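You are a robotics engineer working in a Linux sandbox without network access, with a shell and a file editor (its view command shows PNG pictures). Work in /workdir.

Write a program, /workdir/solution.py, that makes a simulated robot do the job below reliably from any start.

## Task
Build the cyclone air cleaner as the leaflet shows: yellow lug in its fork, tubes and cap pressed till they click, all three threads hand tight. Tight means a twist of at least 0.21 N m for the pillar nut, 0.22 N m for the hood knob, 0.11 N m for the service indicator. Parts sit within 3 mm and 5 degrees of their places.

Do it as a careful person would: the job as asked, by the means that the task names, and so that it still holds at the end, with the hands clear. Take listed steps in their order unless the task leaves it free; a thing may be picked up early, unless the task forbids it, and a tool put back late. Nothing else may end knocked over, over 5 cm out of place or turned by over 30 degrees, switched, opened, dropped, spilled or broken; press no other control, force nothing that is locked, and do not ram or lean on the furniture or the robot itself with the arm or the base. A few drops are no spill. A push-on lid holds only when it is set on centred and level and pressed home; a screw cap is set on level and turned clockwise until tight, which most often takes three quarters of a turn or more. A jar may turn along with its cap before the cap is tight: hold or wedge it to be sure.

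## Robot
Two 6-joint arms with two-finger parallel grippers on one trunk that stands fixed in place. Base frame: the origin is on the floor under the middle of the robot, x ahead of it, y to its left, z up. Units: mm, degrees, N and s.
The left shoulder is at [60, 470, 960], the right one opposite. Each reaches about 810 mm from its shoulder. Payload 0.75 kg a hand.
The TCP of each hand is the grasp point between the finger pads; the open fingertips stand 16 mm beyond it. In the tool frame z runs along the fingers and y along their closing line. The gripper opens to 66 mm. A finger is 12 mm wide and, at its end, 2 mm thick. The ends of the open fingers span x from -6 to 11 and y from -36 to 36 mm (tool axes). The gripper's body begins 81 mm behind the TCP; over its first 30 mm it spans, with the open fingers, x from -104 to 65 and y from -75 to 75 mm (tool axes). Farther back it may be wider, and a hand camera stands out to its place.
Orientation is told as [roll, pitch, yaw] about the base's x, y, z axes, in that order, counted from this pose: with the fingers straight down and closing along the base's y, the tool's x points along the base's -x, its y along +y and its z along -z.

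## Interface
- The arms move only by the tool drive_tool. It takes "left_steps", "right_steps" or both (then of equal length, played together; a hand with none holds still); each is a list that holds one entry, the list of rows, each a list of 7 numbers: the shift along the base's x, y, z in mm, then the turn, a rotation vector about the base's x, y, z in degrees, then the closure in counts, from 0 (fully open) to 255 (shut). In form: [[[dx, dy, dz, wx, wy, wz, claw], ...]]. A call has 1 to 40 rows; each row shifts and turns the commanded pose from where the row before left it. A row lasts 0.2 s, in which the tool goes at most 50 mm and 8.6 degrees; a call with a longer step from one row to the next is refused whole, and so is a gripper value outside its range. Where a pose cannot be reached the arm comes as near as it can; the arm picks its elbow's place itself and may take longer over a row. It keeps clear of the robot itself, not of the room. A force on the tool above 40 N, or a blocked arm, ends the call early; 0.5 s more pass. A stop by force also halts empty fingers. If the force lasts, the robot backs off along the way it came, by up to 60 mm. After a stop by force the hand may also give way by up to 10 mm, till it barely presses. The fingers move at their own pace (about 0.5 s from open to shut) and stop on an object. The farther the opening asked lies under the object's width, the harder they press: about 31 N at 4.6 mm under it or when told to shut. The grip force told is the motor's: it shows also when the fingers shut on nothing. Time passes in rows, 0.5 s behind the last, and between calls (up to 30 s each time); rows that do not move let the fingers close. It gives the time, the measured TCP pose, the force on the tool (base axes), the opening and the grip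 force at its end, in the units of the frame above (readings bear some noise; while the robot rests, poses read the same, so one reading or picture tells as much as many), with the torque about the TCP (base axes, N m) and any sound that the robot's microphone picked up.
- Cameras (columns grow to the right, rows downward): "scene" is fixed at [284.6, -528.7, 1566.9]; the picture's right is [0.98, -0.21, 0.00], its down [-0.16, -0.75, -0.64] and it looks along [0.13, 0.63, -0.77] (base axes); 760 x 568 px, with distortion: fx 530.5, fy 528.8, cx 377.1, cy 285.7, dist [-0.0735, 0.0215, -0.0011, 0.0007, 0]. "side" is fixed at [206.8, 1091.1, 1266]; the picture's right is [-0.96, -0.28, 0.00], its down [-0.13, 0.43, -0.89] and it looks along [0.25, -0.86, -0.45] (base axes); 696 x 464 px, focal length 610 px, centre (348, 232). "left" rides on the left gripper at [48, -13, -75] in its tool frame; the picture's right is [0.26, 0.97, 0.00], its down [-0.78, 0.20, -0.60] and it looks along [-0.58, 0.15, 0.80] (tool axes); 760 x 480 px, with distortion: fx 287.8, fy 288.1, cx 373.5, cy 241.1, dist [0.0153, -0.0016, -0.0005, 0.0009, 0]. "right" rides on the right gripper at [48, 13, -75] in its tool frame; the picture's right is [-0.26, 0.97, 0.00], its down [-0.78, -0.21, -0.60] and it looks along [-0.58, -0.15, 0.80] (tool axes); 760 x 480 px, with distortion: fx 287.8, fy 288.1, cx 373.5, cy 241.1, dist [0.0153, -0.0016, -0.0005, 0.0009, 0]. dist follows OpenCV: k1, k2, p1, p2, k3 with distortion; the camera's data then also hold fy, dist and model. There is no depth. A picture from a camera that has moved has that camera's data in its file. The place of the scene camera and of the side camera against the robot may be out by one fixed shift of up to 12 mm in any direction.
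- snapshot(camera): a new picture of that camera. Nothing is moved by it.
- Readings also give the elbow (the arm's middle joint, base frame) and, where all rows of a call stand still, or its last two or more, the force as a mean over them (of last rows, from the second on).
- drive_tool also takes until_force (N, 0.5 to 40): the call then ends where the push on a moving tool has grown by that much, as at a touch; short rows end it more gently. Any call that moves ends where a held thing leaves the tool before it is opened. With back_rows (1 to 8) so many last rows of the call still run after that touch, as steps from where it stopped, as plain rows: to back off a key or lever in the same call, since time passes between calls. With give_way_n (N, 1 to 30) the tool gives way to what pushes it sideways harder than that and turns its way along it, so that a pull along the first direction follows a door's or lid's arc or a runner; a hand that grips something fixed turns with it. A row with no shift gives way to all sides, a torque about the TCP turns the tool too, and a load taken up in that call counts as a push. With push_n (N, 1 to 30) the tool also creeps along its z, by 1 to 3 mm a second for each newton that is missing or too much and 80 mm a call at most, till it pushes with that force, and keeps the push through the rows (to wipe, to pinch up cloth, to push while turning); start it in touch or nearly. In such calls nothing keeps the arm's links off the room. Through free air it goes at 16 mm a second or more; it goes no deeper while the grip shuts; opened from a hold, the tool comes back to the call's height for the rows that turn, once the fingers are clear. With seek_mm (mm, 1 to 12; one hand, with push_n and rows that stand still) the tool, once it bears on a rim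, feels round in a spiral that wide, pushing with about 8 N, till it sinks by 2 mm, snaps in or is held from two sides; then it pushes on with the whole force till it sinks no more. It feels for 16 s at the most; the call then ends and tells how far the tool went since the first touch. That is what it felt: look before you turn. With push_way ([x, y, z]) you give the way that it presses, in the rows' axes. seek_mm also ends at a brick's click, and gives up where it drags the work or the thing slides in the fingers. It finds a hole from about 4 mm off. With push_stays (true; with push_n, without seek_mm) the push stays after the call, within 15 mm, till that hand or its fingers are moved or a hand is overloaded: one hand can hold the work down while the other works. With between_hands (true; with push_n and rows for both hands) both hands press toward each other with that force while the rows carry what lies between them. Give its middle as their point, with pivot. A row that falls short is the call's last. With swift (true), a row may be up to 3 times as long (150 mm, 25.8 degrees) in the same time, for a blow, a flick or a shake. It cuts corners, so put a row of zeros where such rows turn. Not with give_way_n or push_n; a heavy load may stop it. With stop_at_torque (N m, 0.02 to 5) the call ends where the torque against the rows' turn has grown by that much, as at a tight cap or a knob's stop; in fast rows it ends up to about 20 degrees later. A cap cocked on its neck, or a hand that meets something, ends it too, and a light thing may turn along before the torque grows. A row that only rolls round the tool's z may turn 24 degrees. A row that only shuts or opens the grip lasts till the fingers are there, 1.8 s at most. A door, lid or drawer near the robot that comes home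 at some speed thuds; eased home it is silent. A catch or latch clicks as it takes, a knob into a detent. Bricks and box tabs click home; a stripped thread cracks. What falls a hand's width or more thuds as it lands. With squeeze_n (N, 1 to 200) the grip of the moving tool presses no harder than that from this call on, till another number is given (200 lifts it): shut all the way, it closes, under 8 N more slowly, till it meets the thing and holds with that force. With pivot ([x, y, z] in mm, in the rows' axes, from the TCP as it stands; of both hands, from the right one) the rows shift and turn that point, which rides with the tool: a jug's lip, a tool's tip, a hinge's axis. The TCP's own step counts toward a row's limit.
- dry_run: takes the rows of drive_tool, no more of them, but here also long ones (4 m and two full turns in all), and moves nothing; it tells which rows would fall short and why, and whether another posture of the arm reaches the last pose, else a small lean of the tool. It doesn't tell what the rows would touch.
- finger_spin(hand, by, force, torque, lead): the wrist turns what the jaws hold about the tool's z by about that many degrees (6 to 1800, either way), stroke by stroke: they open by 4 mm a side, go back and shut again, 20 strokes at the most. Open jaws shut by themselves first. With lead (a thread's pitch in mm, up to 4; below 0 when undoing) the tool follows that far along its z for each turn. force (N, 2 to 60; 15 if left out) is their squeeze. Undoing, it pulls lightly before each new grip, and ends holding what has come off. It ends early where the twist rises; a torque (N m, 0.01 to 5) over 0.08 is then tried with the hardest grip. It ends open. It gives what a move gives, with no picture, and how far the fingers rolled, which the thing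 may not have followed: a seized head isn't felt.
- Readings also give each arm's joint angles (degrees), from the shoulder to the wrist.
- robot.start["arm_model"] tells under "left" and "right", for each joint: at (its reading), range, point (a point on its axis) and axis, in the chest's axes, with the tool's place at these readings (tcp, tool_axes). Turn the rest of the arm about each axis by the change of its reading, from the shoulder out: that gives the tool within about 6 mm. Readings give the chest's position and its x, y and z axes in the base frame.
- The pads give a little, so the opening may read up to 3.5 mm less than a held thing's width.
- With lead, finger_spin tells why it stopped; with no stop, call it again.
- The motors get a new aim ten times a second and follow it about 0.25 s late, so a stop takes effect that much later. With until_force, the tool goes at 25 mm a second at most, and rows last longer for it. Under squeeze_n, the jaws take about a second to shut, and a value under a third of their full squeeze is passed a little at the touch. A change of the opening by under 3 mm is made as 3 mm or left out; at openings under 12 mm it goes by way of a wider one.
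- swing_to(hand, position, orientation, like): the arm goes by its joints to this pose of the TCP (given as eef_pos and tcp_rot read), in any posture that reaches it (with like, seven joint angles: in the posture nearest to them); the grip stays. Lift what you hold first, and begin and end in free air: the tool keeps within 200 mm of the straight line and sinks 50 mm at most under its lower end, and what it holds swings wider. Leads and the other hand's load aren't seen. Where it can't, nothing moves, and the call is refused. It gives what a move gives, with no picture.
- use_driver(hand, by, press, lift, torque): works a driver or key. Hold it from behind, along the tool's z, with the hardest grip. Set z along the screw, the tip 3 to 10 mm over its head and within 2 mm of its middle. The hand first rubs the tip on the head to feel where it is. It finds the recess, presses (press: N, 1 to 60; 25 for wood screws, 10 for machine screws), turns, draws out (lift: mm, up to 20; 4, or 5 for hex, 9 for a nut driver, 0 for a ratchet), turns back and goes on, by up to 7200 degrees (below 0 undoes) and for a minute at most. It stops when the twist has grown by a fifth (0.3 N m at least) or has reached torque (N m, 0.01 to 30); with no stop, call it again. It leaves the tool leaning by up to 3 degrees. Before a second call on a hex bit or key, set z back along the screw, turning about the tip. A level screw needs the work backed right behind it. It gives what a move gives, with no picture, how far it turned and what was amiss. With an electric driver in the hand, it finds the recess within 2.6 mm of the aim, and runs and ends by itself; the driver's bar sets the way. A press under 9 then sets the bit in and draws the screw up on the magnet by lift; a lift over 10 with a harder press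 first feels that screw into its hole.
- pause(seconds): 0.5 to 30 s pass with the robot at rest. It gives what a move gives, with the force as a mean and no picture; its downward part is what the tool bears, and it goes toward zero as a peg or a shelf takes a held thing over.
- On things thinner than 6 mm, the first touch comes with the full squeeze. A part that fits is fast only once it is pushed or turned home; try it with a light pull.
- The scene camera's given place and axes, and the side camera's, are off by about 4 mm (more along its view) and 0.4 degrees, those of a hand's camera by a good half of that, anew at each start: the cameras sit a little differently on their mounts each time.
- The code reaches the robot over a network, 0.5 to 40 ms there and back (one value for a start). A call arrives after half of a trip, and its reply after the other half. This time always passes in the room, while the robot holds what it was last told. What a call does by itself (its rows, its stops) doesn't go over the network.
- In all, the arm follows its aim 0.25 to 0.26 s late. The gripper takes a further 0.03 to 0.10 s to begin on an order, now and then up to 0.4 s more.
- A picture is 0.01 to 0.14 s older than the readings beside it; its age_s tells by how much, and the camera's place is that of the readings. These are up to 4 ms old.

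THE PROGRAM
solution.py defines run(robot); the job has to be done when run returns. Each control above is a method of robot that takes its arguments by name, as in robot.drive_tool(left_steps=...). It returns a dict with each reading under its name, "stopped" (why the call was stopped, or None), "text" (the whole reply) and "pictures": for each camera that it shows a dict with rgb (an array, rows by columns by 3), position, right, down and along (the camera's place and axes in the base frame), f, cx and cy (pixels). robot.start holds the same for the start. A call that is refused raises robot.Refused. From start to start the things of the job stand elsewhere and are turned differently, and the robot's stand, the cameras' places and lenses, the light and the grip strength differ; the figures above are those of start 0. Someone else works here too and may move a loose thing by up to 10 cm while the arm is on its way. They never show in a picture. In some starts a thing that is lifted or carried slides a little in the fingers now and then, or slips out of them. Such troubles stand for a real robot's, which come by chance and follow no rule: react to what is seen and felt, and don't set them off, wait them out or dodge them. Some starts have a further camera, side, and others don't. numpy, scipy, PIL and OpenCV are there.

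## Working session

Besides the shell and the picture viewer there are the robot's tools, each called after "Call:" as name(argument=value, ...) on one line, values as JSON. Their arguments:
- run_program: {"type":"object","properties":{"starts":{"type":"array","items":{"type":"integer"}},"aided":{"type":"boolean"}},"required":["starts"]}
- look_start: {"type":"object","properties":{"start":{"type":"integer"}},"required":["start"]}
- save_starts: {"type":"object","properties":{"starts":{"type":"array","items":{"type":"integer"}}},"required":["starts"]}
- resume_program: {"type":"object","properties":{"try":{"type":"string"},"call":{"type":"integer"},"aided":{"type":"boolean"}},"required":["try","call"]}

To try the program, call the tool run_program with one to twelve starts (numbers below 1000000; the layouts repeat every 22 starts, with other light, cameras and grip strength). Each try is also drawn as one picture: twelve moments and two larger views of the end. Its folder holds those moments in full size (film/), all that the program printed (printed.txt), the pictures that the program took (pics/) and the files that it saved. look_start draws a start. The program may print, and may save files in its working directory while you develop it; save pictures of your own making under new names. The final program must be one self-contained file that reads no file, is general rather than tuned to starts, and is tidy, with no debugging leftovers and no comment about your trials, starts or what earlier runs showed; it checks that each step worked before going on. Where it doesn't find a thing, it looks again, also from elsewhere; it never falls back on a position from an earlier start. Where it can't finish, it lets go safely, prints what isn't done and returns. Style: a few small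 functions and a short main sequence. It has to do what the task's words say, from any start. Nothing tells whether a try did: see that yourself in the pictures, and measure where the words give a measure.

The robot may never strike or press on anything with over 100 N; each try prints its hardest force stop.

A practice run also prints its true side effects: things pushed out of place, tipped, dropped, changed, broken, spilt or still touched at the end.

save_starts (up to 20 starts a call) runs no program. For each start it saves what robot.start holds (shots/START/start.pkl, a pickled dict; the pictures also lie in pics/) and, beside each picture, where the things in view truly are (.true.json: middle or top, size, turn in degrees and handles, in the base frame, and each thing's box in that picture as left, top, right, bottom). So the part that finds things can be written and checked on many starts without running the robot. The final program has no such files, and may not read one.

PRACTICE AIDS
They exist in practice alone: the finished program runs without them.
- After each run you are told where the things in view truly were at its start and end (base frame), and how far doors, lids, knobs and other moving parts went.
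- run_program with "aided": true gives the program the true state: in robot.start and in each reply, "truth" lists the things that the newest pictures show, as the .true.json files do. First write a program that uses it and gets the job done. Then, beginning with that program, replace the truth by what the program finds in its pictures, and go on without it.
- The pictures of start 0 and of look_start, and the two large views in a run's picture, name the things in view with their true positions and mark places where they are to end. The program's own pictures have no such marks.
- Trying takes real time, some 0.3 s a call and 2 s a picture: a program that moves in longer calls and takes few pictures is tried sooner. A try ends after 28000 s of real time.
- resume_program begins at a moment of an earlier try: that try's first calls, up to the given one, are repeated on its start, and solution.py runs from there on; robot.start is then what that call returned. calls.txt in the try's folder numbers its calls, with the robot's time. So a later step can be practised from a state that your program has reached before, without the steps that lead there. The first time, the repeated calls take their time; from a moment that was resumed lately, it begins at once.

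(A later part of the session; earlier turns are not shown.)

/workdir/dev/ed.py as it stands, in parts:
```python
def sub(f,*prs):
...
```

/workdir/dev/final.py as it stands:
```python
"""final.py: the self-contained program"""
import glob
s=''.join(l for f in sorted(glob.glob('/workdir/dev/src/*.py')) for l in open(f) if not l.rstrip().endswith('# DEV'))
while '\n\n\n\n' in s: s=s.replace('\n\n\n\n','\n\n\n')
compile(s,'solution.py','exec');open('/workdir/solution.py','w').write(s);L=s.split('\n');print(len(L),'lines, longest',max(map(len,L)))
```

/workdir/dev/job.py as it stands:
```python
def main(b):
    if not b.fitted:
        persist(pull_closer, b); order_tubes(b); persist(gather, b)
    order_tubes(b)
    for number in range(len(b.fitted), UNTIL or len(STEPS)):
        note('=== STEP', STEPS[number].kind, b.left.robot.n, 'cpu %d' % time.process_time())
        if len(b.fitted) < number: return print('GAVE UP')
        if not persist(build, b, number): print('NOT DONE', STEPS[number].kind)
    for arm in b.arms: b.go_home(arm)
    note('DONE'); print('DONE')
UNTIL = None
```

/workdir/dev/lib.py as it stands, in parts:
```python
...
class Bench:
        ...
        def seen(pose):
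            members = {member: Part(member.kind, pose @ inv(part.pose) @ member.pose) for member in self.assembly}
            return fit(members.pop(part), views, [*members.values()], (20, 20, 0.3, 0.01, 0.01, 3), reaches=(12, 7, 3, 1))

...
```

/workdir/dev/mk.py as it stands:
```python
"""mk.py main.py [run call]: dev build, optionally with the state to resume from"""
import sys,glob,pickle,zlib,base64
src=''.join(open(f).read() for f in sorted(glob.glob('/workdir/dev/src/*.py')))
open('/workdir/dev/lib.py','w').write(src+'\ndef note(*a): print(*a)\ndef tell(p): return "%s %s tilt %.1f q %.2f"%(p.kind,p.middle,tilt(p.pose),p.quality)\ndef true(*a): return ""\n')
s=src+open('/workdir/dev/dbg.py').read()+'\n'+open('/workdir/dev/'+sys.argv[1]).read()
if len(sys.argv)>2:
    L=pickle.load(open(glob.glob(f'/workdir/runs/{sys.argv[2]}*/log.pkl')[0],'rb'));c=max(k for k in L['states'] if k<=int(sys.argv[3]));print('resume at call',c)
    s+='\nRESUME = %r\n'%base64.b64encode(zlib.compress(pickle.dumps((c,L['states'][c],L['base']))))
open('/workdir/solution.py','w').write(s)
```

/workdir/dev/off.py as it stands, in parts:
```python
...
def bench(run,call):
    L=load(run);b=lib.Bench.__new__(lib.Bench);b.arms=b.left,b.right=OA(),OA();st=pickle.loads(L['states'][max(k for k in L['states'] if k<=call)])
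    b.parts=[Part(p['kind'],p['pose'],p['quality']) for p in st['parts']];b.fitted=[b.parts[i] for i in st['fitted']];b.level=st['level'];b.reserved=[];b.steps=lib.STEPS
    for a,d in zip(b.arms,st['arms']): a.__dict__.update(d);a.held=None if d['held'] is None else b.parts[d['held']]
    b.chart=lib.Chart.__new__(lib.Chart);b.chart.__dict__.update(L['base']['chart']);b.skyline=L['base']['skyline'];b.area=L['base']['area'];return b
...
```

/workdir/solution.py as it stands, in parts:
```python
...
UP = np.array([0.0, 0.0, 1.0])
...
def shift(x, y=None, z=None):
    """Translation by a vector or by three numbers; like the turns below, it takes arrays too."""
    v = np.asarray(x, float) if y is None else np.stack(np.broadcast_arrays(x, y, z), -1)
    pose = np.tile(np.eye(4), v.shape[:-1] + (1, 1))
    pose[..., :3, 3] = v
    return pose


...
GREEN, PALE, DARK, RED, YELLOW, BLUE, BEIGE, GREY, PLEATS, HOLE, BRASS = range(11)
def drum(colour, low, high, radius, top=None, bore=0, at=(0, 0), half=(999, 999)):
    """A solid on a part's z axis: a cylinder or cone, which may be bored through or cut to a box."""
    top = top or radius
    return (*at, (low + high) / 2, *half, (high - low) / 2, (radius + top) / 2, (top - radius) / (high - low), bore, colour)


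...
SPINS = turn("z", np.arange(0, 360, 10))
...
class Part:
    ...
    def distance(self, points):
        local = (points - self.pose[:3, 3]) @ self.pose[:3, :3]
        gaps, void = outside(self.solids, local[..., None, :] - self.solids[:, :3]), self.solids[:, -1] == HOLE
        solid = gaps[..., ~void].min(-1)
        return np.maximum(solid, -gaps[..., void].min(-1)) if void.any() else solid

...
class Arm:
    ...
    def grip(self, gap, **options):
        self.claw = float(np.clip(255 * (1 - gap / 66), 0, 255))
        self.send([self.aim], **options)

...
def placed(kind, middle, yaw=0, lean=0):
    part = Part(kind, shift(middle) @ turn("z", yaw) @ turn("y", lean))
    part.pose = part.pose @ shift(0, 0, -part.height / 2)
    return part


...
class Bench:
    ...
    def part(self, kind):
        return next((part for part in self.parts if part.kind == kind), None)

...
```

```bash
cd /workdir/dev; sed -n '476,$p' ../runs/050_start68/trace.txt | grep -v '^   #' | sed 's/  */ /g; s/TRUE nut.*//' | cut -c1-150 | head -70; sed -n 463p ../runs/050_start68/trace.txt | cut -c150-
```

```text
SEARCH nut [ 336.9 -135.9 802.3] tilt 98.1 yaw 94.1 q 0.00 
SEARCH ALL nut [756.4 259.7 755.5] tilt 90.5 yaw 168.4 q 0.35
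FETCH nut [756.4 259.7 755.5] tilt 90.5 yaw 168.4 q 0.35 cost inf lean 0
SEARCH nut [753.3 358.7 762. ] tilt 109.0 yaw -98.2 q 0.16 
SEARCH ALL nut [475.4 347.3 862.9] tilt 0.0 yaw -0.0 q 0.13
TROUBLE the nut is nowhere to be seen
SEARCH nut [754.7 199.4 761.2] tilt 108.1 yaw -91.6 q 0.14 
SEARCH ALL nut [545.7 303.7 747.1] tilt 97.0 yaw -60.2 q 0.20
FETCH nut [545.7 303.7 747.1] tilt 97.0 yaw -60.2 q 0.20 cost inf lean 0
PARK nut [545.7 303.7 747.1] tilt 97.0 yaw -60.2 q 0.20 left cost 22.7 lean 90 skew 0 ends 0 [486.8 475.7 755.4] tilt 97
 hover q 0.19 [-0.4 -3.3 0.1] 
 gap 0.0 grasp off [ 8.1 -9.8 73.5 1.9 3.6 0.7]
SEARCH nut [551.3 228.4 755.5] tilt 90.5 yaw 41.1 q 0.19 
SEARCH ALL nut [755.4 259. 753.1] tilt 94.4 yaw 115.7 q 0.30
FETCH nut [755.4 259. 753.1] tilt 94.4 yaw 115.7 q 0.30 cost inf lean 0
SEARCH nut [608.9 235.3 770.1] tilt 96.0 yaw 93.8 q 0.13 
SEARCH ALL nut [487.6 304.1 830.2] tilt 89.0 yaw -103.3 q 0.19
FETCH nut [487.6 304.1 830.2] tilt 89.0 yaw -103.3 q 0.19 cost inf lean 0
PARK nut [487.6 304.1 830.2] tilt 89.0 yaw -103.3 q 0.19 left cost 10.7 lean 52 skew 0 ends 0 [496. 480. 740.9] tilt 0
 hover q 0.16 [-1.2 1.1 -0.5] 
 gap 26.6 grasp off [-2.4 -1.3 1.7 0.2 -0.2 0.7]
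TROUBLE the nut slipped out of the fingers
SEARCH nut [549.7 242.7 751.4] tilt 97.0 yaw 34.9 q 0.19 
SEARCH ALL nut [757. 253.6 751.7] tilt 90.4 yaw 170.8 q 0.41
FETCH nut [757. 253.6 751.7] tilt 90.4 yaw 170.8 q 0.41 cost inf lean 0
SEARCH nut [610.8 248.1 753.3] tilt 99.2 yaw 87.4 q 0.15 
SEARCH ALL nut [454.7 320.2 820.1] tilt 96.8 yaw 41.9 q 0.25
FETCH nut [454.7 320.2 820.1] tilt 96.8 yaw 41.9 q 0.25 cost inf lean 0
PARK nut [454.7 320.2 820.1] tilt 96.8 yaw 41.9 q 0.25 left cost 17.6 lean 52 skew 0 ends 0 [496. 480. 740.9] tilt 0
 hover q 0.11 [-5.6 1.4 -0.2] 
SEARCH nut [549.2 250.3 756.8] tilt 89.0 yaw -166.6 q 0.27 
SEARCH ALL nut [755. 251.4 751.5] tilt 97.0 yaw 111.4 q 0.36
FETCH nut [755. 251.4 751.5] tilt 97.0 yaw 111.4 q 0.36 cost inf lean 0
SEARCH nut [610.4 249.1 753.3] tilt 99.2 yaw 87.6 q 0.16 
SEARCH ALL nut [555.7 291.5 751.4] tilt 97.0 yaw -43.5 q 0.25
FETCH nut [555.7 291.5 751.4] tilt 97.0 yaw -43.5 q 0.25 cost inf lean 0
PARK nut [555.7 291.5 751.4] tilt 97.0 yaw -43.5 q 0.25 left cost 17.7 lean 90 skew 0 ends 0 [486.8 475.7 755.4] tilt 97
 hover q 0.09 [-1.3 2.7 0. ] 
SEARCH nut [556.9 238.5 757.6] tilt 97.0 yaw 43.5 q 0.23 
SEARCH ALL nut [756.9 252.9 751.9] tilt 89.8 yaw -174.9 q 0.34
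FETCH nut [756.9 252.9 751.9] tilt 89.8 yaw -174.9 q 0.34 cost inf lean 0
SEARCH nut [610.5 251. 752.8] tilt 98.7 yaw 89.9 q 0.17 
SEARCH ALL nut [555.4 291.8 751.4] tilt 97.0 yaw -43.4 q 0.27
FETCH nut [555.4 291.8 751.4] tilt 97.0 yaw -43.4 q 0.27 cost inf lean 0
PARK nut [555.4 291.8 751.4] tilt 97.0 yaw -43.4 q 0.27 left cost 18.2 lean 90 skew 0 ends 0 [486.8 475.7 755.4] tilt 97
 hover q 0.09 [-3.7 2.2 0. ] 
SEARCH nut [549.6 242.6 751.4] tilt 97.0 yaw 33.3 q 0.20 
SEARCH ALL nut [756.7 255. 751.9] tilt 89.8 yaw -172.5 q 0.34
FETCH nut [756.7 255. 751.9] tilt 89.8 yaw -172.5 q 0.34 cost inf lean 0
SEARCH nut [608.6 250.6 758.2] tilt 104.7 yaw 89.7 q 0.14 
SEARCH ALL nut [555.2 292. 753.3] tilt 94.0 yaw -41.7 q 0.26
FETCH nut [555.2 292. 753.3] tilt 94.0 yaw -41.7 q 0.26 cost inf lean 0
PARK nut [555.2 292. 753.3] tilt 94.0 yaw -41.7 q 0.26 left cost 15.9 lean 90 skew 0 ends 0 [486.8 475.7 755.4] tilt 97
 hover q 0.05 [-0.6 -1.8 0. ] 
SEARCH nut [555.2 239.5 758.7] tilt 97.0 yaw 43.2 q 0.22 
SEARCH ALL nut [756.2 252.8 755.3] tilt 90.9 yaw 157.6 q 0.32
FETCH nut [756.2 252.8 755.3] tilt 90.9 yaw 157.6 q 0.32 cost inf lean 0
SEARCH nut [609.6 251.6 752.2] tilt 98.1 yaw 87.2 q 0.17 
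SEARCH ALL nut [553.6 293.6 764.7] tilt 99.2 yaw -44.9 q 0.21
FETCH nut [553.6 293.6 764.7] tilt 99.2 yaw -44.9 q 0.21 cost inf lean 0
PARK nut [553.6 293.6 764.7] tilt 99.2 yaw -44.9 q 0.21 left cost 14.5 lean 105 skew 0 ends 0 [486.8 475.7 755.4] tilt 97
 hover q 0.19 [ 2.9 -2.4 0.3] 
 gap 22.4 grasp off [-0.1 2.5 -0.2 0.1 -0.4 0.5]
SEARCH nut [435.2 347.6 762.3] tilt 90.4 yaw -7.4 q 0.24 
SEARCH ALL nut [757.5 250.9 751. ] tilt 89.9 yaw -175.4 q 0.33
TROUBLE the nut can't be picked up
FETCH nut [757.5 250.9 751. ] tilt 89.9 yaw -175.4 q 0.33 cost inf lean 0
SEARCH nut [759.3 244.5 750.5] tilt 91.7 yaw 142.6 q 0.27 
SEARCH ALL nut [759.2 267.1 753.1] tilt 94.5 yaw 110.8 q 0.25
FETCH nut [759.2 267.1 753.1] tilt 94.5 yaw 110.8 q 0.25 cost inf lean 0
nded pose is now the measured one', 'heard': 'thud', 'stopped (left hand)': 'the held thing left the tool; the commanded pose is now the measured one'}
```

```bash
cd /workdir/dev; grep -h "SEARCH\|hover q" ../runs/04[89]_*/trace.txt ../runs/050_*/trace.txt | grep -c hover; grep -h "hover q" ../runs/04[89]_*/trace.txt ../runs/050_*/trace.txt | awk '{q=$3; k="?"; for(i=1;i<=NF;i++) if($i=="TRUE") k=$(i+1); if (q<0.32) print q,k}' | sort | uniq -c | sort -k2 | head -60 | column -c 160
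```

```text
1013bash: column: command not found
```

```bash
cd /workdir/dev; grep -h "hover q" ../runs/04[89]_*/trace.txt ../runs/050_*/trace.txt | awk '{q=$3; k="?"; for(i=1;i<=NF;i++) if($i=="TRUE") k=$(i+1); if (q<0.30) print k":"q}' | sort | tr '\n' ' '; echo; grep -H "SEARCH" ../runs/04[89]_*/trace.txt ../runs/050_*/trace.txt | grep -v "050_start68" | sed 's/  */ /g; s/..\/runs\///; s/_start/_/; s/\/trace.txt//; s/tilt [0-9.]* yaw [-0-9.]*//; s/yaw.*//' | awk '{print}' | cut -c1-120 | grep -v "q 0.[4-9]" | head -70
```

```text
cap:0.00 cap:0.01 head:0.12 indicator:0.03 indicator:0.04 indicator:0.04 indicator:0.05 indicator:0.16 indicator:0.16 indicator:0.23 indicator:0.24 knob:0.23 knob:0.27 nut:0.02 nut:0.03 nut:0.04 nut:0.05 nut:0.05 nut:0.06 nut:0.07 nut:0.07 nut:0.08 nut:0.08 nut:0.09 nut:0.09 nut:0.09 nut:0.09 nut:0.09 nut:0.10 nut:0.11 nut:0.13 nut:0.14 nut:0.15 nut:0.16 nut:0.16 nut:0.18 nut:0.18 nut:0.19 nut:0.19 nut:0.23 nut:0.24 nut:0.25 nut:0.26 nut:0.27 nut:0.28 nut:0.28 nut:0.29 safety:0.03 tube:0.00 tube:0.01 tube:0.01 tube:0.04 tube:0.05 tube:0.05 tube:0.06 tube:0.07 tube:0.08 tube:0.08 tube:0.08 tube:0.08 tube:0.10 tube:0.10 tube:0.10 tube:0.10 tube:0.11 tube:0.12 tube:0.13 tube:0.13 tube:0.14 tube:0.15 tube:0.15 tube:0.15 tube:0.16 tube:0.17 tube:0.17 tube:0.17 tube:0.19 tube:0.21 tube:0.22 tube:0.23 tube:0.23 tube:0.26 tube:0.26 tube:0.26 tube:0.26 tube:0.27 tube:0.27 tube:0.28 washer:0.06 
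048_27:SEARCH nut [ 493.7 -143.2 763.5]  q 0.36 TRUE nut [486.0, -149.0, 761.0] 
048_27:SEARCH nut [ 493.3 -143.6 762.3]  q 0.32 TRUE nut [486.0, -149.0, 761.0] 
048_27:SEARCH nut [ 493.2 -143. 762.7]  q 0.37 TRUE nut [486.0, -149.0, 761.0] 
048_27:SEARCH nut [ 493.9 -142.5 763.4]  q 0.37 TRUE nut [486.0, -149.0, 761.0] 
048_27:SEARCH nut [ 493.2 -143.3 762.7]  q 0.37 TRUE nut [486.0, -149.0, 761.0] 
048_27:SEARCH nut [ 494.1 -142.4 761.7]  q 0.37 TRUE nut [486.0, -149.0, 761.0] 
048_27:SEARCH nut [ 493.5 -142.8 762.1]  q 0.37 TRUE nut [486.0, -149.0, 761.0] 
048_27:SEARCH nut [ 493.7 -142.8 763.2]  q 0.36 TRUE nut [486.0, -149.0, 761.0] 
048_27:SEARCH nut [ 493.1 -143. 762.8]  q 0.37 TRUE nut [486.0, -149.0, 761.0] 
048_27:SEARCH nut [ 494. -142.4 761.8]  q 0.37 TRUE nut [486.0, -149.0, 761.0] 
048_27:SEARCH nut [ 493.1 -142.8 762.3]  q 0.37 TRUE nut [486.0, -149.0, 761.0] 
048_27:SEARCH nut [ 493.8 -142.6 763.3]  q 0.36 TRUE nut [486.0, -149.0, 761.0] 
048_27:SEARCH nut [ 493. -143.4 762.4]  q 0.34 TRUE nut [486.0, -149.0, 761.0] 
048_27:SEARCH nut [ 493.9 -142.7 763.2]  q 0.36 TRUE nut [486.0, -149.0, 761.0] 
048_27:SEARCH nut [ 493.4 -142.9 762.9]  q 0.36 TRUE nut [486.0, -149.0, 761.0] 
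048_27:SEARCH nut [ 493.5 -142.7 763.4]  q 0.37 TRUE nut [486.0, -149.0, 761.0] 
048_27:SEARCH nut [ 492.9 -143.1 762.6]  q 0.36 TRUE nut [486.0, -149.0, 761.0] 
048_27:SEARCH nut [ 493.9 -142.6 763.3]  q 0.37 TRUE nut [486.0, -149.0, 761.0] 
048_27:SEARCH nut [ 493. -143.4 762.6]  q 0.36 TRUE nut [486.0, -149.0, 761.0] 
048_27:SEARCH nut [ 493.4 -142.8 763.2]  q 0.36 TRUE nut [486.0, -149.0, 761.0] 
048_27:SEARCH nut [ 493.1 -143.2 762.5]  q 0.36 TRUE nut [486.0, -149.0, 761.0] 
048_27:SEARCH nut [ 493.2 -142.8 763. ]  q 0.35 TRUE nut [486.0, -149.0, 761.0] 
048_27:SEARCH nut [ 493.2 -143.1 762.6]  q 0.35 TRUE nut [486.0, -149.0, 761.0] 
048_27:SEARCH nut [ 493.8 -142.5 763.4]  q 0.37 TRUE nut [486.0, -149.0, 761.0] 
048_27:SEARCH nut [ 493. -143.1 762.1]  q 0.37 TRUE nut [486.0, -149.0, 761.0] 
048_27:SEARCH nut [ 494.1 -142.3 761.9]  q 0.37 TRUE nut [486.0, -149.0, 761.0] 
048_27:SEARCH nut [ 493. -144.2 761.5]  q 0.31 TRUE nut [486.0, -149.0, 761.0] 
048_27:SEARCH nut [ 493.8 -142.6 763. ]  q 0.38 TRUE nut [486.0, -149.0, 761.0] 
048_27:SEARCH nut [ 494.6 -142.1 763.2]  q 0.36 TRUE nut [486.0, -149.0, 761.0] 
048_27:SEARCH nut [ 494.2 -142.4 763.1]  q 0.36 TRUE nut [486.0, -149.0, 761.0] 
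048_27:SEARCH nut [ 494.2 -142.5 763.2]  q 0.35 TRUE nut [486.0, -149.0, 761.0] 
048_27:SEARCH nut [ 494.2 -142.4 763.2]  q 0.37 TRUE nut [486.0, -149.0, 761.0] 
048_27:SEARCH nut [ 494.3 -142.4 763.3]  q 0.36 TRUE nut [486.0, -149.0, 761.0] 
048_27:SEARCH nut [ 494.4 -142.2 763.3]  q 0.35 TRUE nut [486.0, -149.0, 761.0] 
048_27:SEARCH nut [ 494.3 -142.9 762.7]  q 0.35 TRUE nut [486.0, -149.0, 761.0] 
048_27:SEARCH nut [ 494.2 -142.5 763.2]  q 0.35 TRUE nut [486.0, -149.0, 761.0] 
048_27:SEARCH nut [ 494.2 -142.6 763.1]  q 0.36 TRUE nut [486.0, -149.0, 761.0] 
048_27:SEARCH nut [ 494.5 -142.4 763.2]  q 0.36 TRUE nut [486.0, -149.0, 761.0] 
048_27:SEARCH nut [ 494.3 -142.2 763.3]  q 0.35 TRUE nut [486.0, -149.0, 761.0] 
048_27:SEARCH nut [ 494.2 -142.6 763. ]  q 0.37 TRUE nut [486.0, -149.0, 761.0] 
048_27:SEARCH nut [ 494.5 -142.3 763.3]  q 0.36 TRUE nut [486.0, -149.0, 761.0] 
048_27:SEARCH nut [ 494.4 -142.5 763.3]  q 0.35 TRUE nut [486.0, -149.0, 761.0] 
048_27:SEARCH nut [ 494.4 -142.3 763.2]  q 0.36 TRUE nut [486.0, -149.0, 761.0] 
048_27:SEARCH nut [ 494.3 -142.4 763.2]  q 0.36 TRUE nut [486.0, -149.0, 761.0] 
048_27:SEARCH nut [ 494.3 -142.2 763.1]  q 0.36 TRUE nut [486.0, -149.0, 761.0] 
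048_27:SEARCH nut [ 494.4 -142.3 763.2]  q 0.36 TRUE nut [486.0, -149.0, 761.0] 
048_27:SEARCH nut [ 493.7 -142.8 762.8]  q 0.36 TRUE nut [486.0, -149.0, 761.0] 
048_27:SEARCH nut [ 494.2 -142.4 763.1]  q 0.36 TRUE nut [486.0, -149.0, 761.0] 
048_27:SEARCH nut [ 494.4 -142.4 763.3]  q 0.35 TRUE nut [486.0, -149.0, 761.0] 
048_27:SEARCH nut [ 494.4 -142.4 763.3]  q 0.36 TRUE nut [486.0, -149.0, 761.0] 
048_27:SEARCH nut [ 494.1 -142.5 763. ]  q 0.37 TRUE nut [486.0, -149.0, 761.0] 
048_27:SEARCH nut [ 494.3 -142.6 763.2]  q 0.36 TRUE nut [486.0, -149.0, 761.0] 
048_27:SEARCH nut [ 494. -142.5 763. ]  q 0.35 TRUE nut [486.0, -149.0, 761.0] 
048_27:SEARCH nut [ 494.2 -142.5 763.2]  q 0.35 TRUE nut [486.0, -149.0, 761.0] 
048_27:SEARCH nut [ 494.4 -142.4 763.2]  q 0.35 TRUE nut [486.0, -149.0, 761.0] 
048_27:SEARCH nut [ 494.3 -142.4 763.3]  q 0.36 TRUE nut [486.0, -149.0, 761.0] 
048_27:SEARCH nut [ 493.8 -142.8 762.9]  q 0.37 TRUE nut [486.0, -149.0, 761.0] 
048_27:SEARCH nut [ 494.1 -142.4 763.3]  q 0.35 TRUE nut [486.0, -149.0, 761.0] 
048_27:SEARCH nut [ 494. -142.7 762.8]  q 0.37 TRUE nut [486.0, -149.0, 761.0] 
048_27:SEARCH nut [ 494.4 -142.3 763.1]  q 0.35 TRUE nut [486.0, -149.0, 761.0] 
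048_27:SEARCH nut [ 493.9 -142.7 762.9]  q 0.36 TRUE nut [486.0, -149.0, 761.0] 
048_27:SEARCH nut [ 494.2 -142.4 763.3]  q 0.36 TRUE nut [486.0, -149.0, 761.0] 
048_27:SEARCH nut [ 494.3 -142.3 763.2]  q 0.36 TRUE nut [486.0, -149.0, 761.0] 
048_27:SEARCH nut [ 494.2 -142.3 763.3]  q 0.36 TRUE nut [486.0, -149.0, 761.0] 
048_27:SEARCH nut [ 494.1 -142.6 763.1]  q 0.36 TRUE nut [486.0, -149.0, 761.0] 
048_27:SEARCH nut [ 494.1 -142.4 763.2]  q 0.36 TRUE nut [486.0, -149.0, 761.0] 
048_27:SEARCH nut [ 494.1 -142.6 763.1]  q 0.35 TRUE nut [486.0, -149.0, 761.0] 
048_27:SEARCH nut [ 494.4 -142.2 763.3]  q 0.36 TRUE nut [486.0, -149.0, 761.0] 
048_34:SEARCH tube [ 373.2 -221.4 769.6]  q 0.35 TRUE tube [409.0, -90.0, 770.0] 
048_34:SEARCH tube [372.8 -73.1 760.5]  q 0.25 TRUE tube [409.0, -90.0, 770.0] 
```

```bash
cd /workdir/dev; cat > sstat.py <<'E'
import re,glob,sys,numpy as np
good=[];bad=[]
for f in sorted(glob.glob('/workdir/runs/04[6789]_*/trace.txt')+glob.glob('/workdir/runs/05*/trace.txt')):
    tr=None;seen=set()
    for l in open(f):
        if l.startswith('SEARCH'):
            m=re.match(r'SEARCH( ALL)? (\D+?) \[(.*?)\].* q ([\d.]+)(?: TRUE \D+ \[(.*?)\])?',l)
            if not m: continue
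            if m[5]: tr=np.array([float(x) for x in m[5].split(',')])
            elif not m[1]: tr=None
            if tr is None: continue
            p=np.array([float(x) for x in m[3].split()]);q=float(m[4])
            key=(m[2],tuple((p/15).round()))
            if key in seen: continue
            seen.add(key)
            (good if np.linalg.norm(p-tr)<22 else bad).append((q,m[2][:4],f.split('/')[3].replace('start',''),bool(m[1])))
print(len(good),'good; weakest:',[g for g in sorted(good)[:14]])
print(len(bad),'bad; strongest:',[g for g in sorted(bad)[::-1][:30] if g[2]!='050_68'])
E
python sstat.py
```

```text
61 good; weakest: [(0.29, 'nut', '048_47', False), (0.3, 'tube', '048_34', False), (0.33, 'nut', '047_10', False), (0.33, 'nut', '050_64', True), (0.34, 'nut', '049_52', False), (0.34, 'nut', '049_53', False), (0.35, 'nut', '050_67', False), (0.36, 'nut', '048_27', False), (0.36, 'nut', '048_47', False), (0.36, 'nut', '050_76', True), (0.37, 'nut', '048_27', False), (0.37, 'nut', '049_54', False), (0.37, 'nut', '050_61', False), (0.38, 'nut', '047_10', False)]
93 bad; strongest: [(0.51, 'tube', '050_76', True), (0.51, 'tube', '049_49', True), (0.5, 'tube', '049_53', True), (0.45, 'tube', '048_34', False), (0.43, 'nut', '047_25', False), (0.42, 'tube', '049_53', False), (0.42, 'tube', '048_34', False), (0.41, 'tube', '049_53', False), (0.41, 'tube', '048_34', False), (0.39, 'tube', '048_34', False), (0.39, 'nut', '048_35', True), (0.37, 'tube', '048_34', False), (0.35, 'tube', '048_34', False), (0.35, 'tube', '048_34', False), (0.35, 'tube', '048_34', False), (0.33, 'tube', '048_34', False), (0.3, 'tube', '048_34', False), (0.3, 'nut', '048_47', False), (0.3, 'nut', '048_35', False), (0.29, 'tube', '049_53', False), (0.29, 'tube', '048_34', False), (0.29, 'nut',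 '048_47', False), (0.28, 'tube', '048_34', False), (0.28, 'tube', '048_34', False), (0.27, 'tube', '048_34', False)]
```

```bash
cd /workdir/dev; cat ed.py | head -20; for r in 60 64 66 67 76; do echo "== $r"; grep -v '^   #' ../runs/050_start$r/trace.txt | grep -B9 -m1 "TROUBLE.*\(go in\|missed\)" | sed 's/  */ /g; s/\[ /[/g' | cut -c1-190; done
```

```text
def sub(f,*prs):
    import glob
    f=(glob.glob('/workdir/dev/src/'+f+'*')+[f])[0];s=open(f).read()
    for a,b in zip(prs[::2],prs[1::2]):
        if isinstance(a,tuple):
            assert s.count(a[0])==1,(f,a[0],s.count(a[0]));i=s.index(a[0]);j=s.index(a[1],i) if a[1] else len(s);s=s[:i]+b+s[j:]
        else:
            assert s.count(a)==1,(f,a,s.count(a));s=s.replace(a,b)
    open(f,'w').write(s)
== 60
 gap 47.1 grasp off [1. 0.5 1.3 -0.1 0.2 0.2]
in hand q 0.36 0.48 [-0.3 -0.2 -0.2 0. -0.5 -0. ] [-0.7 -0.3 0.6 0. -3.9 -0. ] cap [414.3 11.6 789. ] tilt 3.3 yaw -19.9 q 0.48 TRUE cap [415.0, 9.0, 794.0] yaw -110.0 tilt 3
 down [-0.4 1.3 0. 0.2 -0. 0.1] [-0.2 -1.2 1.9]
FETCH cap [414.4 13.5 761.7] tilt 0.2 yaw -19.9 q 0.67 cost 3.1 lean 0
 hover q 0.46 [-0.1 2.1 0.7] TRUE cap [415.0, 11.0, 765.0] yaw -110.0 tilt 0
 gap 47.5 grasp off [-0.1 -0.2 -0. 0. 0.1 -0. ]
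in hand q 0.52 0.58 [0.4 0.3 -0.4 -0. 0.3 0. ] [0.7 0.3 -1. -0. 1.6 -0. ] cap [509.6 212.7 828.9] tilt 0.8 yaw -165.0 q 0.52 TRUE cap [511.0, 207.0, 833.0] yaw 119.0 tilt 2
 follow canister q 0.36 [1.1 -0.4 -0. ]
 lowered [0.2 -0.2 -12.3 0. 0. -0.1] wanted -12 [0.2 -1.5 1.1] 46.2
TROUBLE the cap missed its seat
== 64
in hand q 0.42 0.42 [-0.1 0. 0.1 -0. 0.1 0. ] [-0.3 0. 0.5 -0. -0. 0. ] washer [504.3 229.2 861.4] tilt 0.6 yaw 73.6 q 0.42 TRUE washer [492.0, 235.0, 858.0] yaw -18.0 tilt 1
 lowered [2.7 0.6 4.8 0.1 -0.4 0.1] wanted 1 [-0.9 2.2 11.8] 27.5
in hand q 0.53 0.51 [-0. 0. 0. 0. -0.1 -0. ] [-0. 0. 0. 0. -0. -0.] washer [497.5 229.3 852.1] tilt 0.5 yaw 80.9 q 0.53 TRUE washer [485.0, 235.0, 849.0] yaw -11.0 tilt 0
 lowered [0.2 0.7 4.9 0. -0.1 -0.2] wanted 3 [-4.8 3.2 8.7] 27.7
in hand q 0.11 0.11 [-1.4 -0.1 -0.2 -0. -0.1 0. ] [-1.2 -0.1 -1.5 -0. 0. 0. ] washer [504.2 229.7 852.7] tilt 0.4 yaw 80.6 q 0.11 TRUE washer [489.0, 236.0, 855.0] yaw -18.0 tilt 42
 lowered [3.4 -0.6 7.9 -0.3 -0.9 -0.1] wanted 3 [6.8 -2.6 7.2] 27.5
in hand q 0.11 0.12 [-1.4 -0.1 -0.2 0. -0.1 -0. ] [-2.8 -0.2 1. -0. 0. 0. ] washer [502.2 232.3 854. ] tilt 1.0 yaw 81.1 q 0.11 TRUE washer [487.0, 238.0, 856.0] yaw -17.0 tilt 42
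 lowered [3.4 -1.4 11.5 -0. -1. -0.3] wanted 6 [0.4 0. 10. ] 27.6
in hand q 0.09 0.12 [-2.1 -0.1 -0.2 0. -0.2 -0. ] [-2.6 -0.1 -0.3 -0. 0. 0. ] washer [503.3 223.7 860.1] tilt 1.1 yaw 80.5 q 0.09 TRUE washer [488.0, 229.0, 862.0] yaw -16.0 tilt 42
TROUBLE the washer does not go in
== 66
in hand q 0.54 0.60 [0.1 0. 0.1 -0. 0. -0. ] [-6.4 0. -3.9 -0. -9.9 -0. ] tube [478.8 281.3 890. ] tilt 0.9 yaw -16.1 q 0.54 TRUE tube [473.0, 280.0, 894.0] yaw -164.0 tilt 13
 lowered [1. -0.1 10.5 0.1 -0.6 0.1] wanted 7 [-2.9 -0.3 9.1] 24.0
in hand q 0.53 0.54 [0.1 0. 0.1 -0. 0. -0. ] [0. 0. 0.8 0. 0.4 0. ] tube [473. 283.6 892.1] tilt 0.9 yaw -8.5 q 0.53 TRUE tube [467.0, 282.0, 896.0] yaw -156.0 tilt 13
 lowered [3.1 -1.9 7.6 -0.4 -1.1 -0.2] wanted 0 [-2.4 0.4 11. ] 24.0
in hand q 0.52 0.51 [0. 0. 0.1 -0. 0. -0. ] [-0.4 0.1 0.7 -0. -0.2 -0. ] tube [482.3 282.5 889.1] tilt 1.3 yaw -8.7 q 0.52 TRUE tube [476.0, 281.0, 893.0] yaw -156.0 tilt 13
 lowered [0.9 -0.8 10.4 0. -0.7 0.1] wanted 6 [-2.1 1.4 9.6] 24.0
in hand q 0.51 0.53 [-0. 0. 0.1 -0. 0. -0. ] [-0.3 0. 0.9 -0. 0.1 -0. ] tube [476.3 286.2 891.7] tilt 0.7 yaw -8.6 q 0.51 TRUE tube [470.0, 285.0, 895.0] yaw -156.0 tilt 14
 lowered [3.6 0.1 8.8 -0.1 -1.1 0.2] wanted 0 [-4.9 2.3 14.4] 24.0
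in hand q 0.47 0.52 [0.2 0. 0.1 -0. 0. -0. ] [-6.1 0. -2.9 -0. -9.2 -0. ] tube [478.5 280.3 889.9] tilt 1.1 yaw -8.5 q 0.47 TRUE tube [472.0, 279.0, 894.0] yaw -156.0 tilt 14
TROUBLE the tube does not go in
== 67
in hand q 0.47 0.39 [0.3 0. 0. 0. 0.1 0. ] [1.2 -0.1 5.4 -0. 6.5 -0.1] tube [471.8 356.9 894.9] tilt 1.3 yaw -50.8 q 0.47 TRUE tube [465.0, 368.0, 897.0] yaw 154.0 tilt 25
 lowered [1.3 0.5 12.4 -0.1 -0.4 0.2] wanted 9 [-4.6 2.4 10. ] 24.1
in hand q 0.44 0.35 [0.2 -0. 0.1 0. 0.1 0. ] [0.5 -0.1 5.2 0. 5.8 -0. ] tube [465.3 361.7 894.1] tilt 0.4 yaw -42.8 q 0.44 TRUE tube [458.0, 372.0, 896.0] yaw 162.0 tilt 27
 lowered [2.9 -0.6 12. -0.3 -0.9 0.4] wanted 6 [-3.9 0.9 10.3] 24.1
in hand q 0.43 0.42 [1.2 -0. 0.1 -0. 0. -0. ] [0.8 -0.1 1.9 0. 0.8 0. ] tube [474.7 359.8 895.6] tilt 1.4 yaw -42.9 q 0.43 TRUE tube [465.0, 371.0, 898.0] yaw 163.0 tilt 30
 lowered [2.1 -0.7 11.4 -0.3 -0.7 -0.1] wanted 6 [-3.1 0.5 9.9] 24.1
in hand q 0.41 0.39 [0.9 -0. 0.1 -0. 0.2 -0. ] [0.2 -0.1 3. -0. 1. -0. ] tube [470.5 362.2 895.6] tilt 1.4 yaw -43.1 q 0.41 TRUE tube [460.0, 375.0, 898.0] yaw 164.0 tilt 33
 lowered [0.3 0.8 11.8 -0.1 -0.3 -0.1] wanted 9 [-3.1 1.8 7.2] 24.1
in hand q 0.40 0.39 [0.2 0. 0.1 -0. 0.2 -0. ] [-0.8 -0. 3. -0. 0.9 -0. ] tube [467.8 360.2 894.9] tilt 0.7 yaw -42.8 q 0.40 TRUE tube [457.0, 373.0, 897.0] yaw 164.0 tilt 34
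TROUBLE the tube does not go in
== 76
in hand q 0.07 0.09 [0.7 0. 0.1 -0. -0.1 0. ] [-4.7 0.1 6.6 0. -17.4 -0.1] indicator [585.7 267.5 820.7] tilt 1.8 yaw -74.1 q 0.07 TRUE indicator [578.0, 259.0, 804.0] yaw 36.0 tilt 15
 lowered [-0.7 -4.6 14.3 -0.6 -0.4 -0.1] wanted 12 [4.1 -1.3 6.9] 27.0
in hand q 0.03 0.07 [0.8 0. 0.1 -0. -0. 0. ] [4. 0.2 3.4 0.1 2.5 0. ] indicator [578.8 263.7 820.3] tilt 1.8 yaw -67.2 q 0.07 TRUE indicator [573.0, 258.0, 808.0] yaw 43.0 tilt 16
 lowered [1.5 -1.6 14.2 -1.1 0.1 0.6] wanted 8 [2.1 0.6 10.6] 27.0
in hand q 0.03 0.07 [0.3 0.1 0. -0. -0. 0. ] [-4.6 0.1 6. -0. -17.2 -0. ] indicator [586.8 269. 824.3] tilt 18.4 yaw -65.1 q 0.07 TRUE indicator [580.0, 262.0, 807.0] yaw 44.0 tilt 15
 lowered [2.6 -1.1 21.3 -0.6 -0. 0.5] wanted 16 [-6. 0.8 7.3] 26.7
in hand q 0.03 0.06 [-0.1 0.1 -0. -0. -0. 0. ] [-5.4 -0. 10.7 -0.1 -13. 0. ] indicator [585.8 272.7 831.5] tilt 1.0 yaw -66.5 q 0.03 TRUE indicator [579.0, 265.0, 814.0] yaw 44.0 tilt 14
 lowered [1.4 -1.6 13.6 -0.8 0.3 0.4] wanted 6 [-0.7 0.3 10. ] 26.7
in hand q 0.03 0.06 [0.5 0. 0. -0. -0. 0. ] [6.9 0.1 0.8 0. 10.4 0. ] indicator [583.8 263.5 817. ] tilt 9.3 yaw -66.5 q 0.06 TRUE indicator [577.0, 258.0, 806.0] yaw 44.0 tilt 13
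TROUBLE the indicator does not go in
```

```bash
cd /workdir/dev; cp -r src src_old5; python - <<'E'
from ed import sub
sub('60','''        left.quality -= 0.03
''','''        left.quality -= 0.03
        found = [seen for seen in found if seen.quality > 0.3 or not self.touches_assembly(seen)]
''','''    def loose(self):''','''    def touches_assembly(self, part):
        return any(member.kind != part.kind and member.distance(part.rims).min() < 12 for member in self.assembly)

    def loose(self):''')
E
python final.py; cat src/50_calibrate.py; awk 'length>124{print FILENAME": "FNR": "length}' ../solution.py; grep -n "note(\|true(\|tell(\|DEV\|global" ../solution.py; python -m pyflakes ../solution.py 2>&1 | head
```

```text
1911 lines, longest 137


# ---------------------------------------------------------------- self-calibration

def landmarks(view):
    """Sight lines and descriptors of a picture's distinctive spots, and which of them are green like the bench."""
    sift = cv2.SIFT_create(1500, contrastThreshold=0.008, enable_precise_upscale=True)
    grey = cv2.cvtColor(view.rgb, cv2.COLOR_RGB2GRAY)
    spots, codes = sift.detectAndCompute(grey, cv2.erode(view.free, np.ones((35, 35))))
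    pixels = cv2.KeyPoint_convert(spots)
    red, green, blue = sample(cv2.blur(view.rgb, (5, 5)), pixels).T
    return view.rays(pixels), np.sqrt(codes / codes.sum(1, keepdims=True)), (green > 1.2 * red) & (green > blue)


def matches(views):
    """Landmarks seen twice: the two views' numbers, the two sight lines, and whether the spot is green."""
    marks, found = [landmarks(view) for view in views], []
    for i, j in itertools.combinations(range(len(views)), 2):
        (a, codes, green), (b, others, _) = marks[i], marks[j]
        unlike = 1 - codes @ others.T
        partner = unlike.argmin(1)
        best, second = np.partition(unlike, 1, axis=1)[:, :2].T
        normal = np.cross(a @ views[i].pose[:3, :3].T, b[partner] @ views[j].pose[:3, :3].T)
        k = np.flatnonzero((best < 0.64 * second) & (unlike.argmin(0)[partner] == np.arange(len(a)))
                           & (abs(normal @ unit(views[i].eye - views[j].eye)) < 0.2))
        if len(k) >= 15:
            ends = [ray[:, :2] / ray[:, 2:] for ray in (a[k], b[partner[k]])]
            k = k[cv2.findEssentialMat(*ends, np.eye(3), cv2.RANSAC, 0.999, 0.004)[1].ravel() > 0]
        if len(k) >= 12:
            k = k[::len(k) // 100 + 1]
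            found.append((np.full(len(k), i), np.full(len(k), j), a[k], b[partner[k]], green[k]))
    return [np.concatenate(column) for column in zip(*found)]


def sight_lines(views, pairs):
    """For each landmark: its slopes by the arms' errors, the pixels by which its sight lines miss, and its height."""
    first, second, *rays, _ = pairs
    poses, moves = np.array([view.pose[:3] for view in views]), np.array([view.sensitivity() for view in views])
    a, b = (np.einsum("nij,nj->ni", poses[k, :, :3], ray) for k, ray in zip((first, second), rays))
    base, normal = poses[second, :, 3] - poses[first, :, 3], np.cross(a, b)
    across_a, across_b = np.cross(b, base), np.cross(base, a)
    scale = views[0].focal[0] / np.hypot(norm(across_a, axis=1), norm(across_b, axis=1))
    slopes = (np.einsum("ni,nij->nj", np.c_[-normal, np.radians(np.cross(a, across_a))], moves[first])
              + np.einsum("ni,nij->nj", np.c_[normal, np.radians(np.cross(b, across_b))], moves[second]))
    height = poses[first, 2, 3] - a[:, 2] * (across_a * normal).sum(1) / (normal ** 2).sum(1)
    return slopes * scale[:, None], -scale * (normal * base).sum(1), height


def correct(arms, slopes, offsets, weights, soft):
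    """One step in the arms' errors and in any further unknowns; returns the step in the latter."""
    spread = np.r_[np.tile([1.5, 0.5, 0.5, 3, 2, 3, 2.5, 2.5, 2.5, 0.3, 0.3, 0.3], 2), np.full(slopes.shape[1] - 24, 10)]
    drift = np.r_[arms[0].error, arms[1].error, 0 * spread[24:]]
    step = solve(slopes, offsets, weights, np.diag(0.3 / spread ** 2), drift, soft)
    for arm, own in zip(arms, step[:24].reshape(2, 12)):
        arm.error = arm.error + own
    return step[24:]


def calibrate(arms, views, pairs):
    """Find the joint offsets and camera mounts with which all sight lines meet; returns the bench's height."""
    for soft in (12, 6, 3, 1.5, 1, 1):
        slopes, miss, height = sight_lines(views, pairs)
        correct(arms, slopes, miss, 1, soft)
        for view in views:
            view.locate()
    return np.median(height[pairs[-1] & (abs(miss) < 1)])


def sharpen(arms, views, pairs, parts, level):
    """Refine the calibration on the outlines of parts that stand upright on the bench; returns the bench's height."""
    unknowns = np.eye(1 + 3 * len(parts))
    for reach in (5, 3, 2, 1, 1):
        slopes, miss, _ = sight_lines(views, pairs)
        rows = [(np.c_[slopes, np.zeros((len(miss), len(unknowns)))], miss, np.ones(len(miss)))]
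        for (k, part), view in itertools.product(enumerate(parts), views):
            part.pose = shift(*part.pose[:2, 3], level) @ turn("z", bearing(part.pose[:, 0]))
            points, normals, offsets, merit, _ = edges(view, part, parts[:k] + parts[k + 1:], reach)
            own = leverage(points, normals, part.middle)[:, [2, 0, 1, 5]] @ unknowns[[0, 3 * k + 1, 3 * k + 2, 3 * k + 3]]
            rows.append((np.c_[-leverage(points, normals, view.eye) @ view.sensitivity(), own], offsets, merit))
        step = correct(arms, *map(np.concatenate, zip(*rows)), max(1, reach / 2))
        level += step[0]
        for part, (x, y, yaw) in zip(parts, step[1:].reshape(-1, 3)):
            part.pose = moved(part.pose, [x, y, step[0], 0, 0, yaw])
        for view in views:
            view.locate()
    return level
../solution.py: 170: 129
../solution.py: 526: 137
../solution.py: 1173: 125
../solution.py: 1327: 128
../solution.py: 1345: 127
../solution.py: 1369: 126
python3.13: No module named pyflakes
```

```bash
cd /workdir/dev; python - <<'E'
from ed import sub
sub('40','''        return torque * [0, 0.15, 0.135, 0.7, 0.5, 0], abs(torque) * [0, 0.085, 0.05, 0.1, 0.1, 0] + [0.14, 0.12, 0.18, 0.13, 0.18, 0.14]
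''','''        band = abs(torque) * [0, 0.085, 0.05, 0.1, 0.1, 0] + [0.14, 0.12, 0.18, 0.13, 0.18, 0.14]
        return torque * [0, 0.15, 0.135, 0.7, 0.5, 0], band
''')
sub('20','''drum(BEIGE, 60, 66, 52), drum(BEIGE, 66, 84, 17, bore=4.5)],''','''drum(BEIGE, 60, 66, 52),
                     drum(BEIGE, 66, 84, 17, bore=4.5)],''')
sub('70','''    room = np.min([room, *(ghost.distance(spots * [1, 1, 0] + (bench.level + 2) * UP) - radius for ghost in bench.reserved)], 0)
''','''    for ghost in bench.reserved:
        room = np.minimum(room, ghost.distance(spots * [1, 1, 0] + (bench.level + 2) * UP) - radius)
''','''        places.append((shift(spots)[:, None] @ SPINS[::2] @ placed(part.kind, (0, 0, height), 0, lean).pose).reshape(-1, 4, 4))
''','''        lying = SPINS[::2] @ placed(part.kind, (0, 0, height), 0, lean).pose
        places.append((shift(spots)[:, None] @ lying).reshape(-1, 4, 4))
''','''        tolls.append(np.repeat(cost, len(SPINS[::2])))''','''        tolls.append(np.repeat(cost, len(lying)))''',
'''    first, endwise, unchecked = taking.min((1, 2)), [1.5 * abs(grip[2, 1]) for _, grip in options], np.ones(len(places), bool)
''','''    first, endwise = taking.min((1, 2)), [1.5 * abs(grip[2, 1]) for _, grip in options]
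    unchecked = np.ones(len(places), bool)
''')
E
export OMP_NUM_THREADS=1 OPENBLAS_NUM_THREADS=1; python mk.py job.py; timeout 500 python t_plan.py 3 2>&1 | tail -8 | cut -c1-200; python final.py; python -c "
import ast,sys
t=ast.parse(open('/workdir/solution.py').read())
import builtins
names={n.id for n in ast.walk(t) if isinstance(n,ast.Name)}|{n.attr for n in ast.walk(t) if isinstance(n,ast.Attribute)}
defs=[n.name for n in ast.walk(t) if isinstance(n,(ast.FunctionDef,ast.ClassDef))]
print('unused',[d for d in defs if d not in names])
imps=[a.asname or a.name for n in ast.walk(t) if isinstance(n,(ast.Import,ast.ImportFrom)) for a in n.names]
print('unused imports',[i for i in imps if i not in names])
stored={n.id for n in ast.walk(t) if isinstance(n,ast.Name) and isinstance(n.ctx,ast.Store)}|{n.arg for n in ast.walk(t) if isinstance(n,ast.arg)}|set(defs)|set(imps)|set(dir(builtins))|{n.name for n in ast.walk(t) if isinstance(n,ast.ExceptHandler)}
loaded={n.id for n in ast.walk(t) if isinstance(n,ast.Name) and isinstance(n.ctx,ast.Load)}
print('undefined',loaded-stored); print('never loaded',{n.id for n in ast.walk(t) if isinstance(n,ast.Name) and isinstance(n.ctx,ast.Store)}-loaded)
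"
```

```text
3 29s (safL4) (tubL6_) (tubL7_) (tubL9_) PULL130/0 G | (capR8) (indR10_r) was7 (nutR18_r) (nutR12r) (nutL4) (tubL23rs24) (hooR9r) (knoR7)
1916 lines, longest 125
unused ['run', '__init__', '__init__', '__init__', '__init__']
unused imports ['least_squares']
undefined set()
never loaded {'misses', 'tight', 'length', 'squeeze', 'clicks', '_'}
```

```bash
cd /workdir/dev; grep -n "least_squares" src/* dbg.py job.py off.py | head; sed -i '/^from scipy.optimize import least_squares$/d' src/10_geometry.py; python final.py; cp ../solution.py final_v1.py; head -22 ../solution.py
```

```text
src/10_geometry.py:13:from scipy.optimize import least_squares
1915 lines, longest 125
"""Builds the cyclone air cleaner: survey the bench, then fetch, fit and check each part in the leaflet's order.

Lengths are in mm, angles in degrees, and poses are 4x4 matrices in the base frame.
"""
import itertools
from contextlib import contextmanager, suppress
from dataclasses import dataclass, field
from functools import cache, cached_property

import cv2
import numpy as np
from numpy.linalg import inv, norm
from scipy.spatial.transform import Rotation

UP = np.array([0.0, 0.0, 1.0])


class Trouble(Exception):
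    """A step did not go as it should."""


# ---------------------------------------------------------------- poses
```

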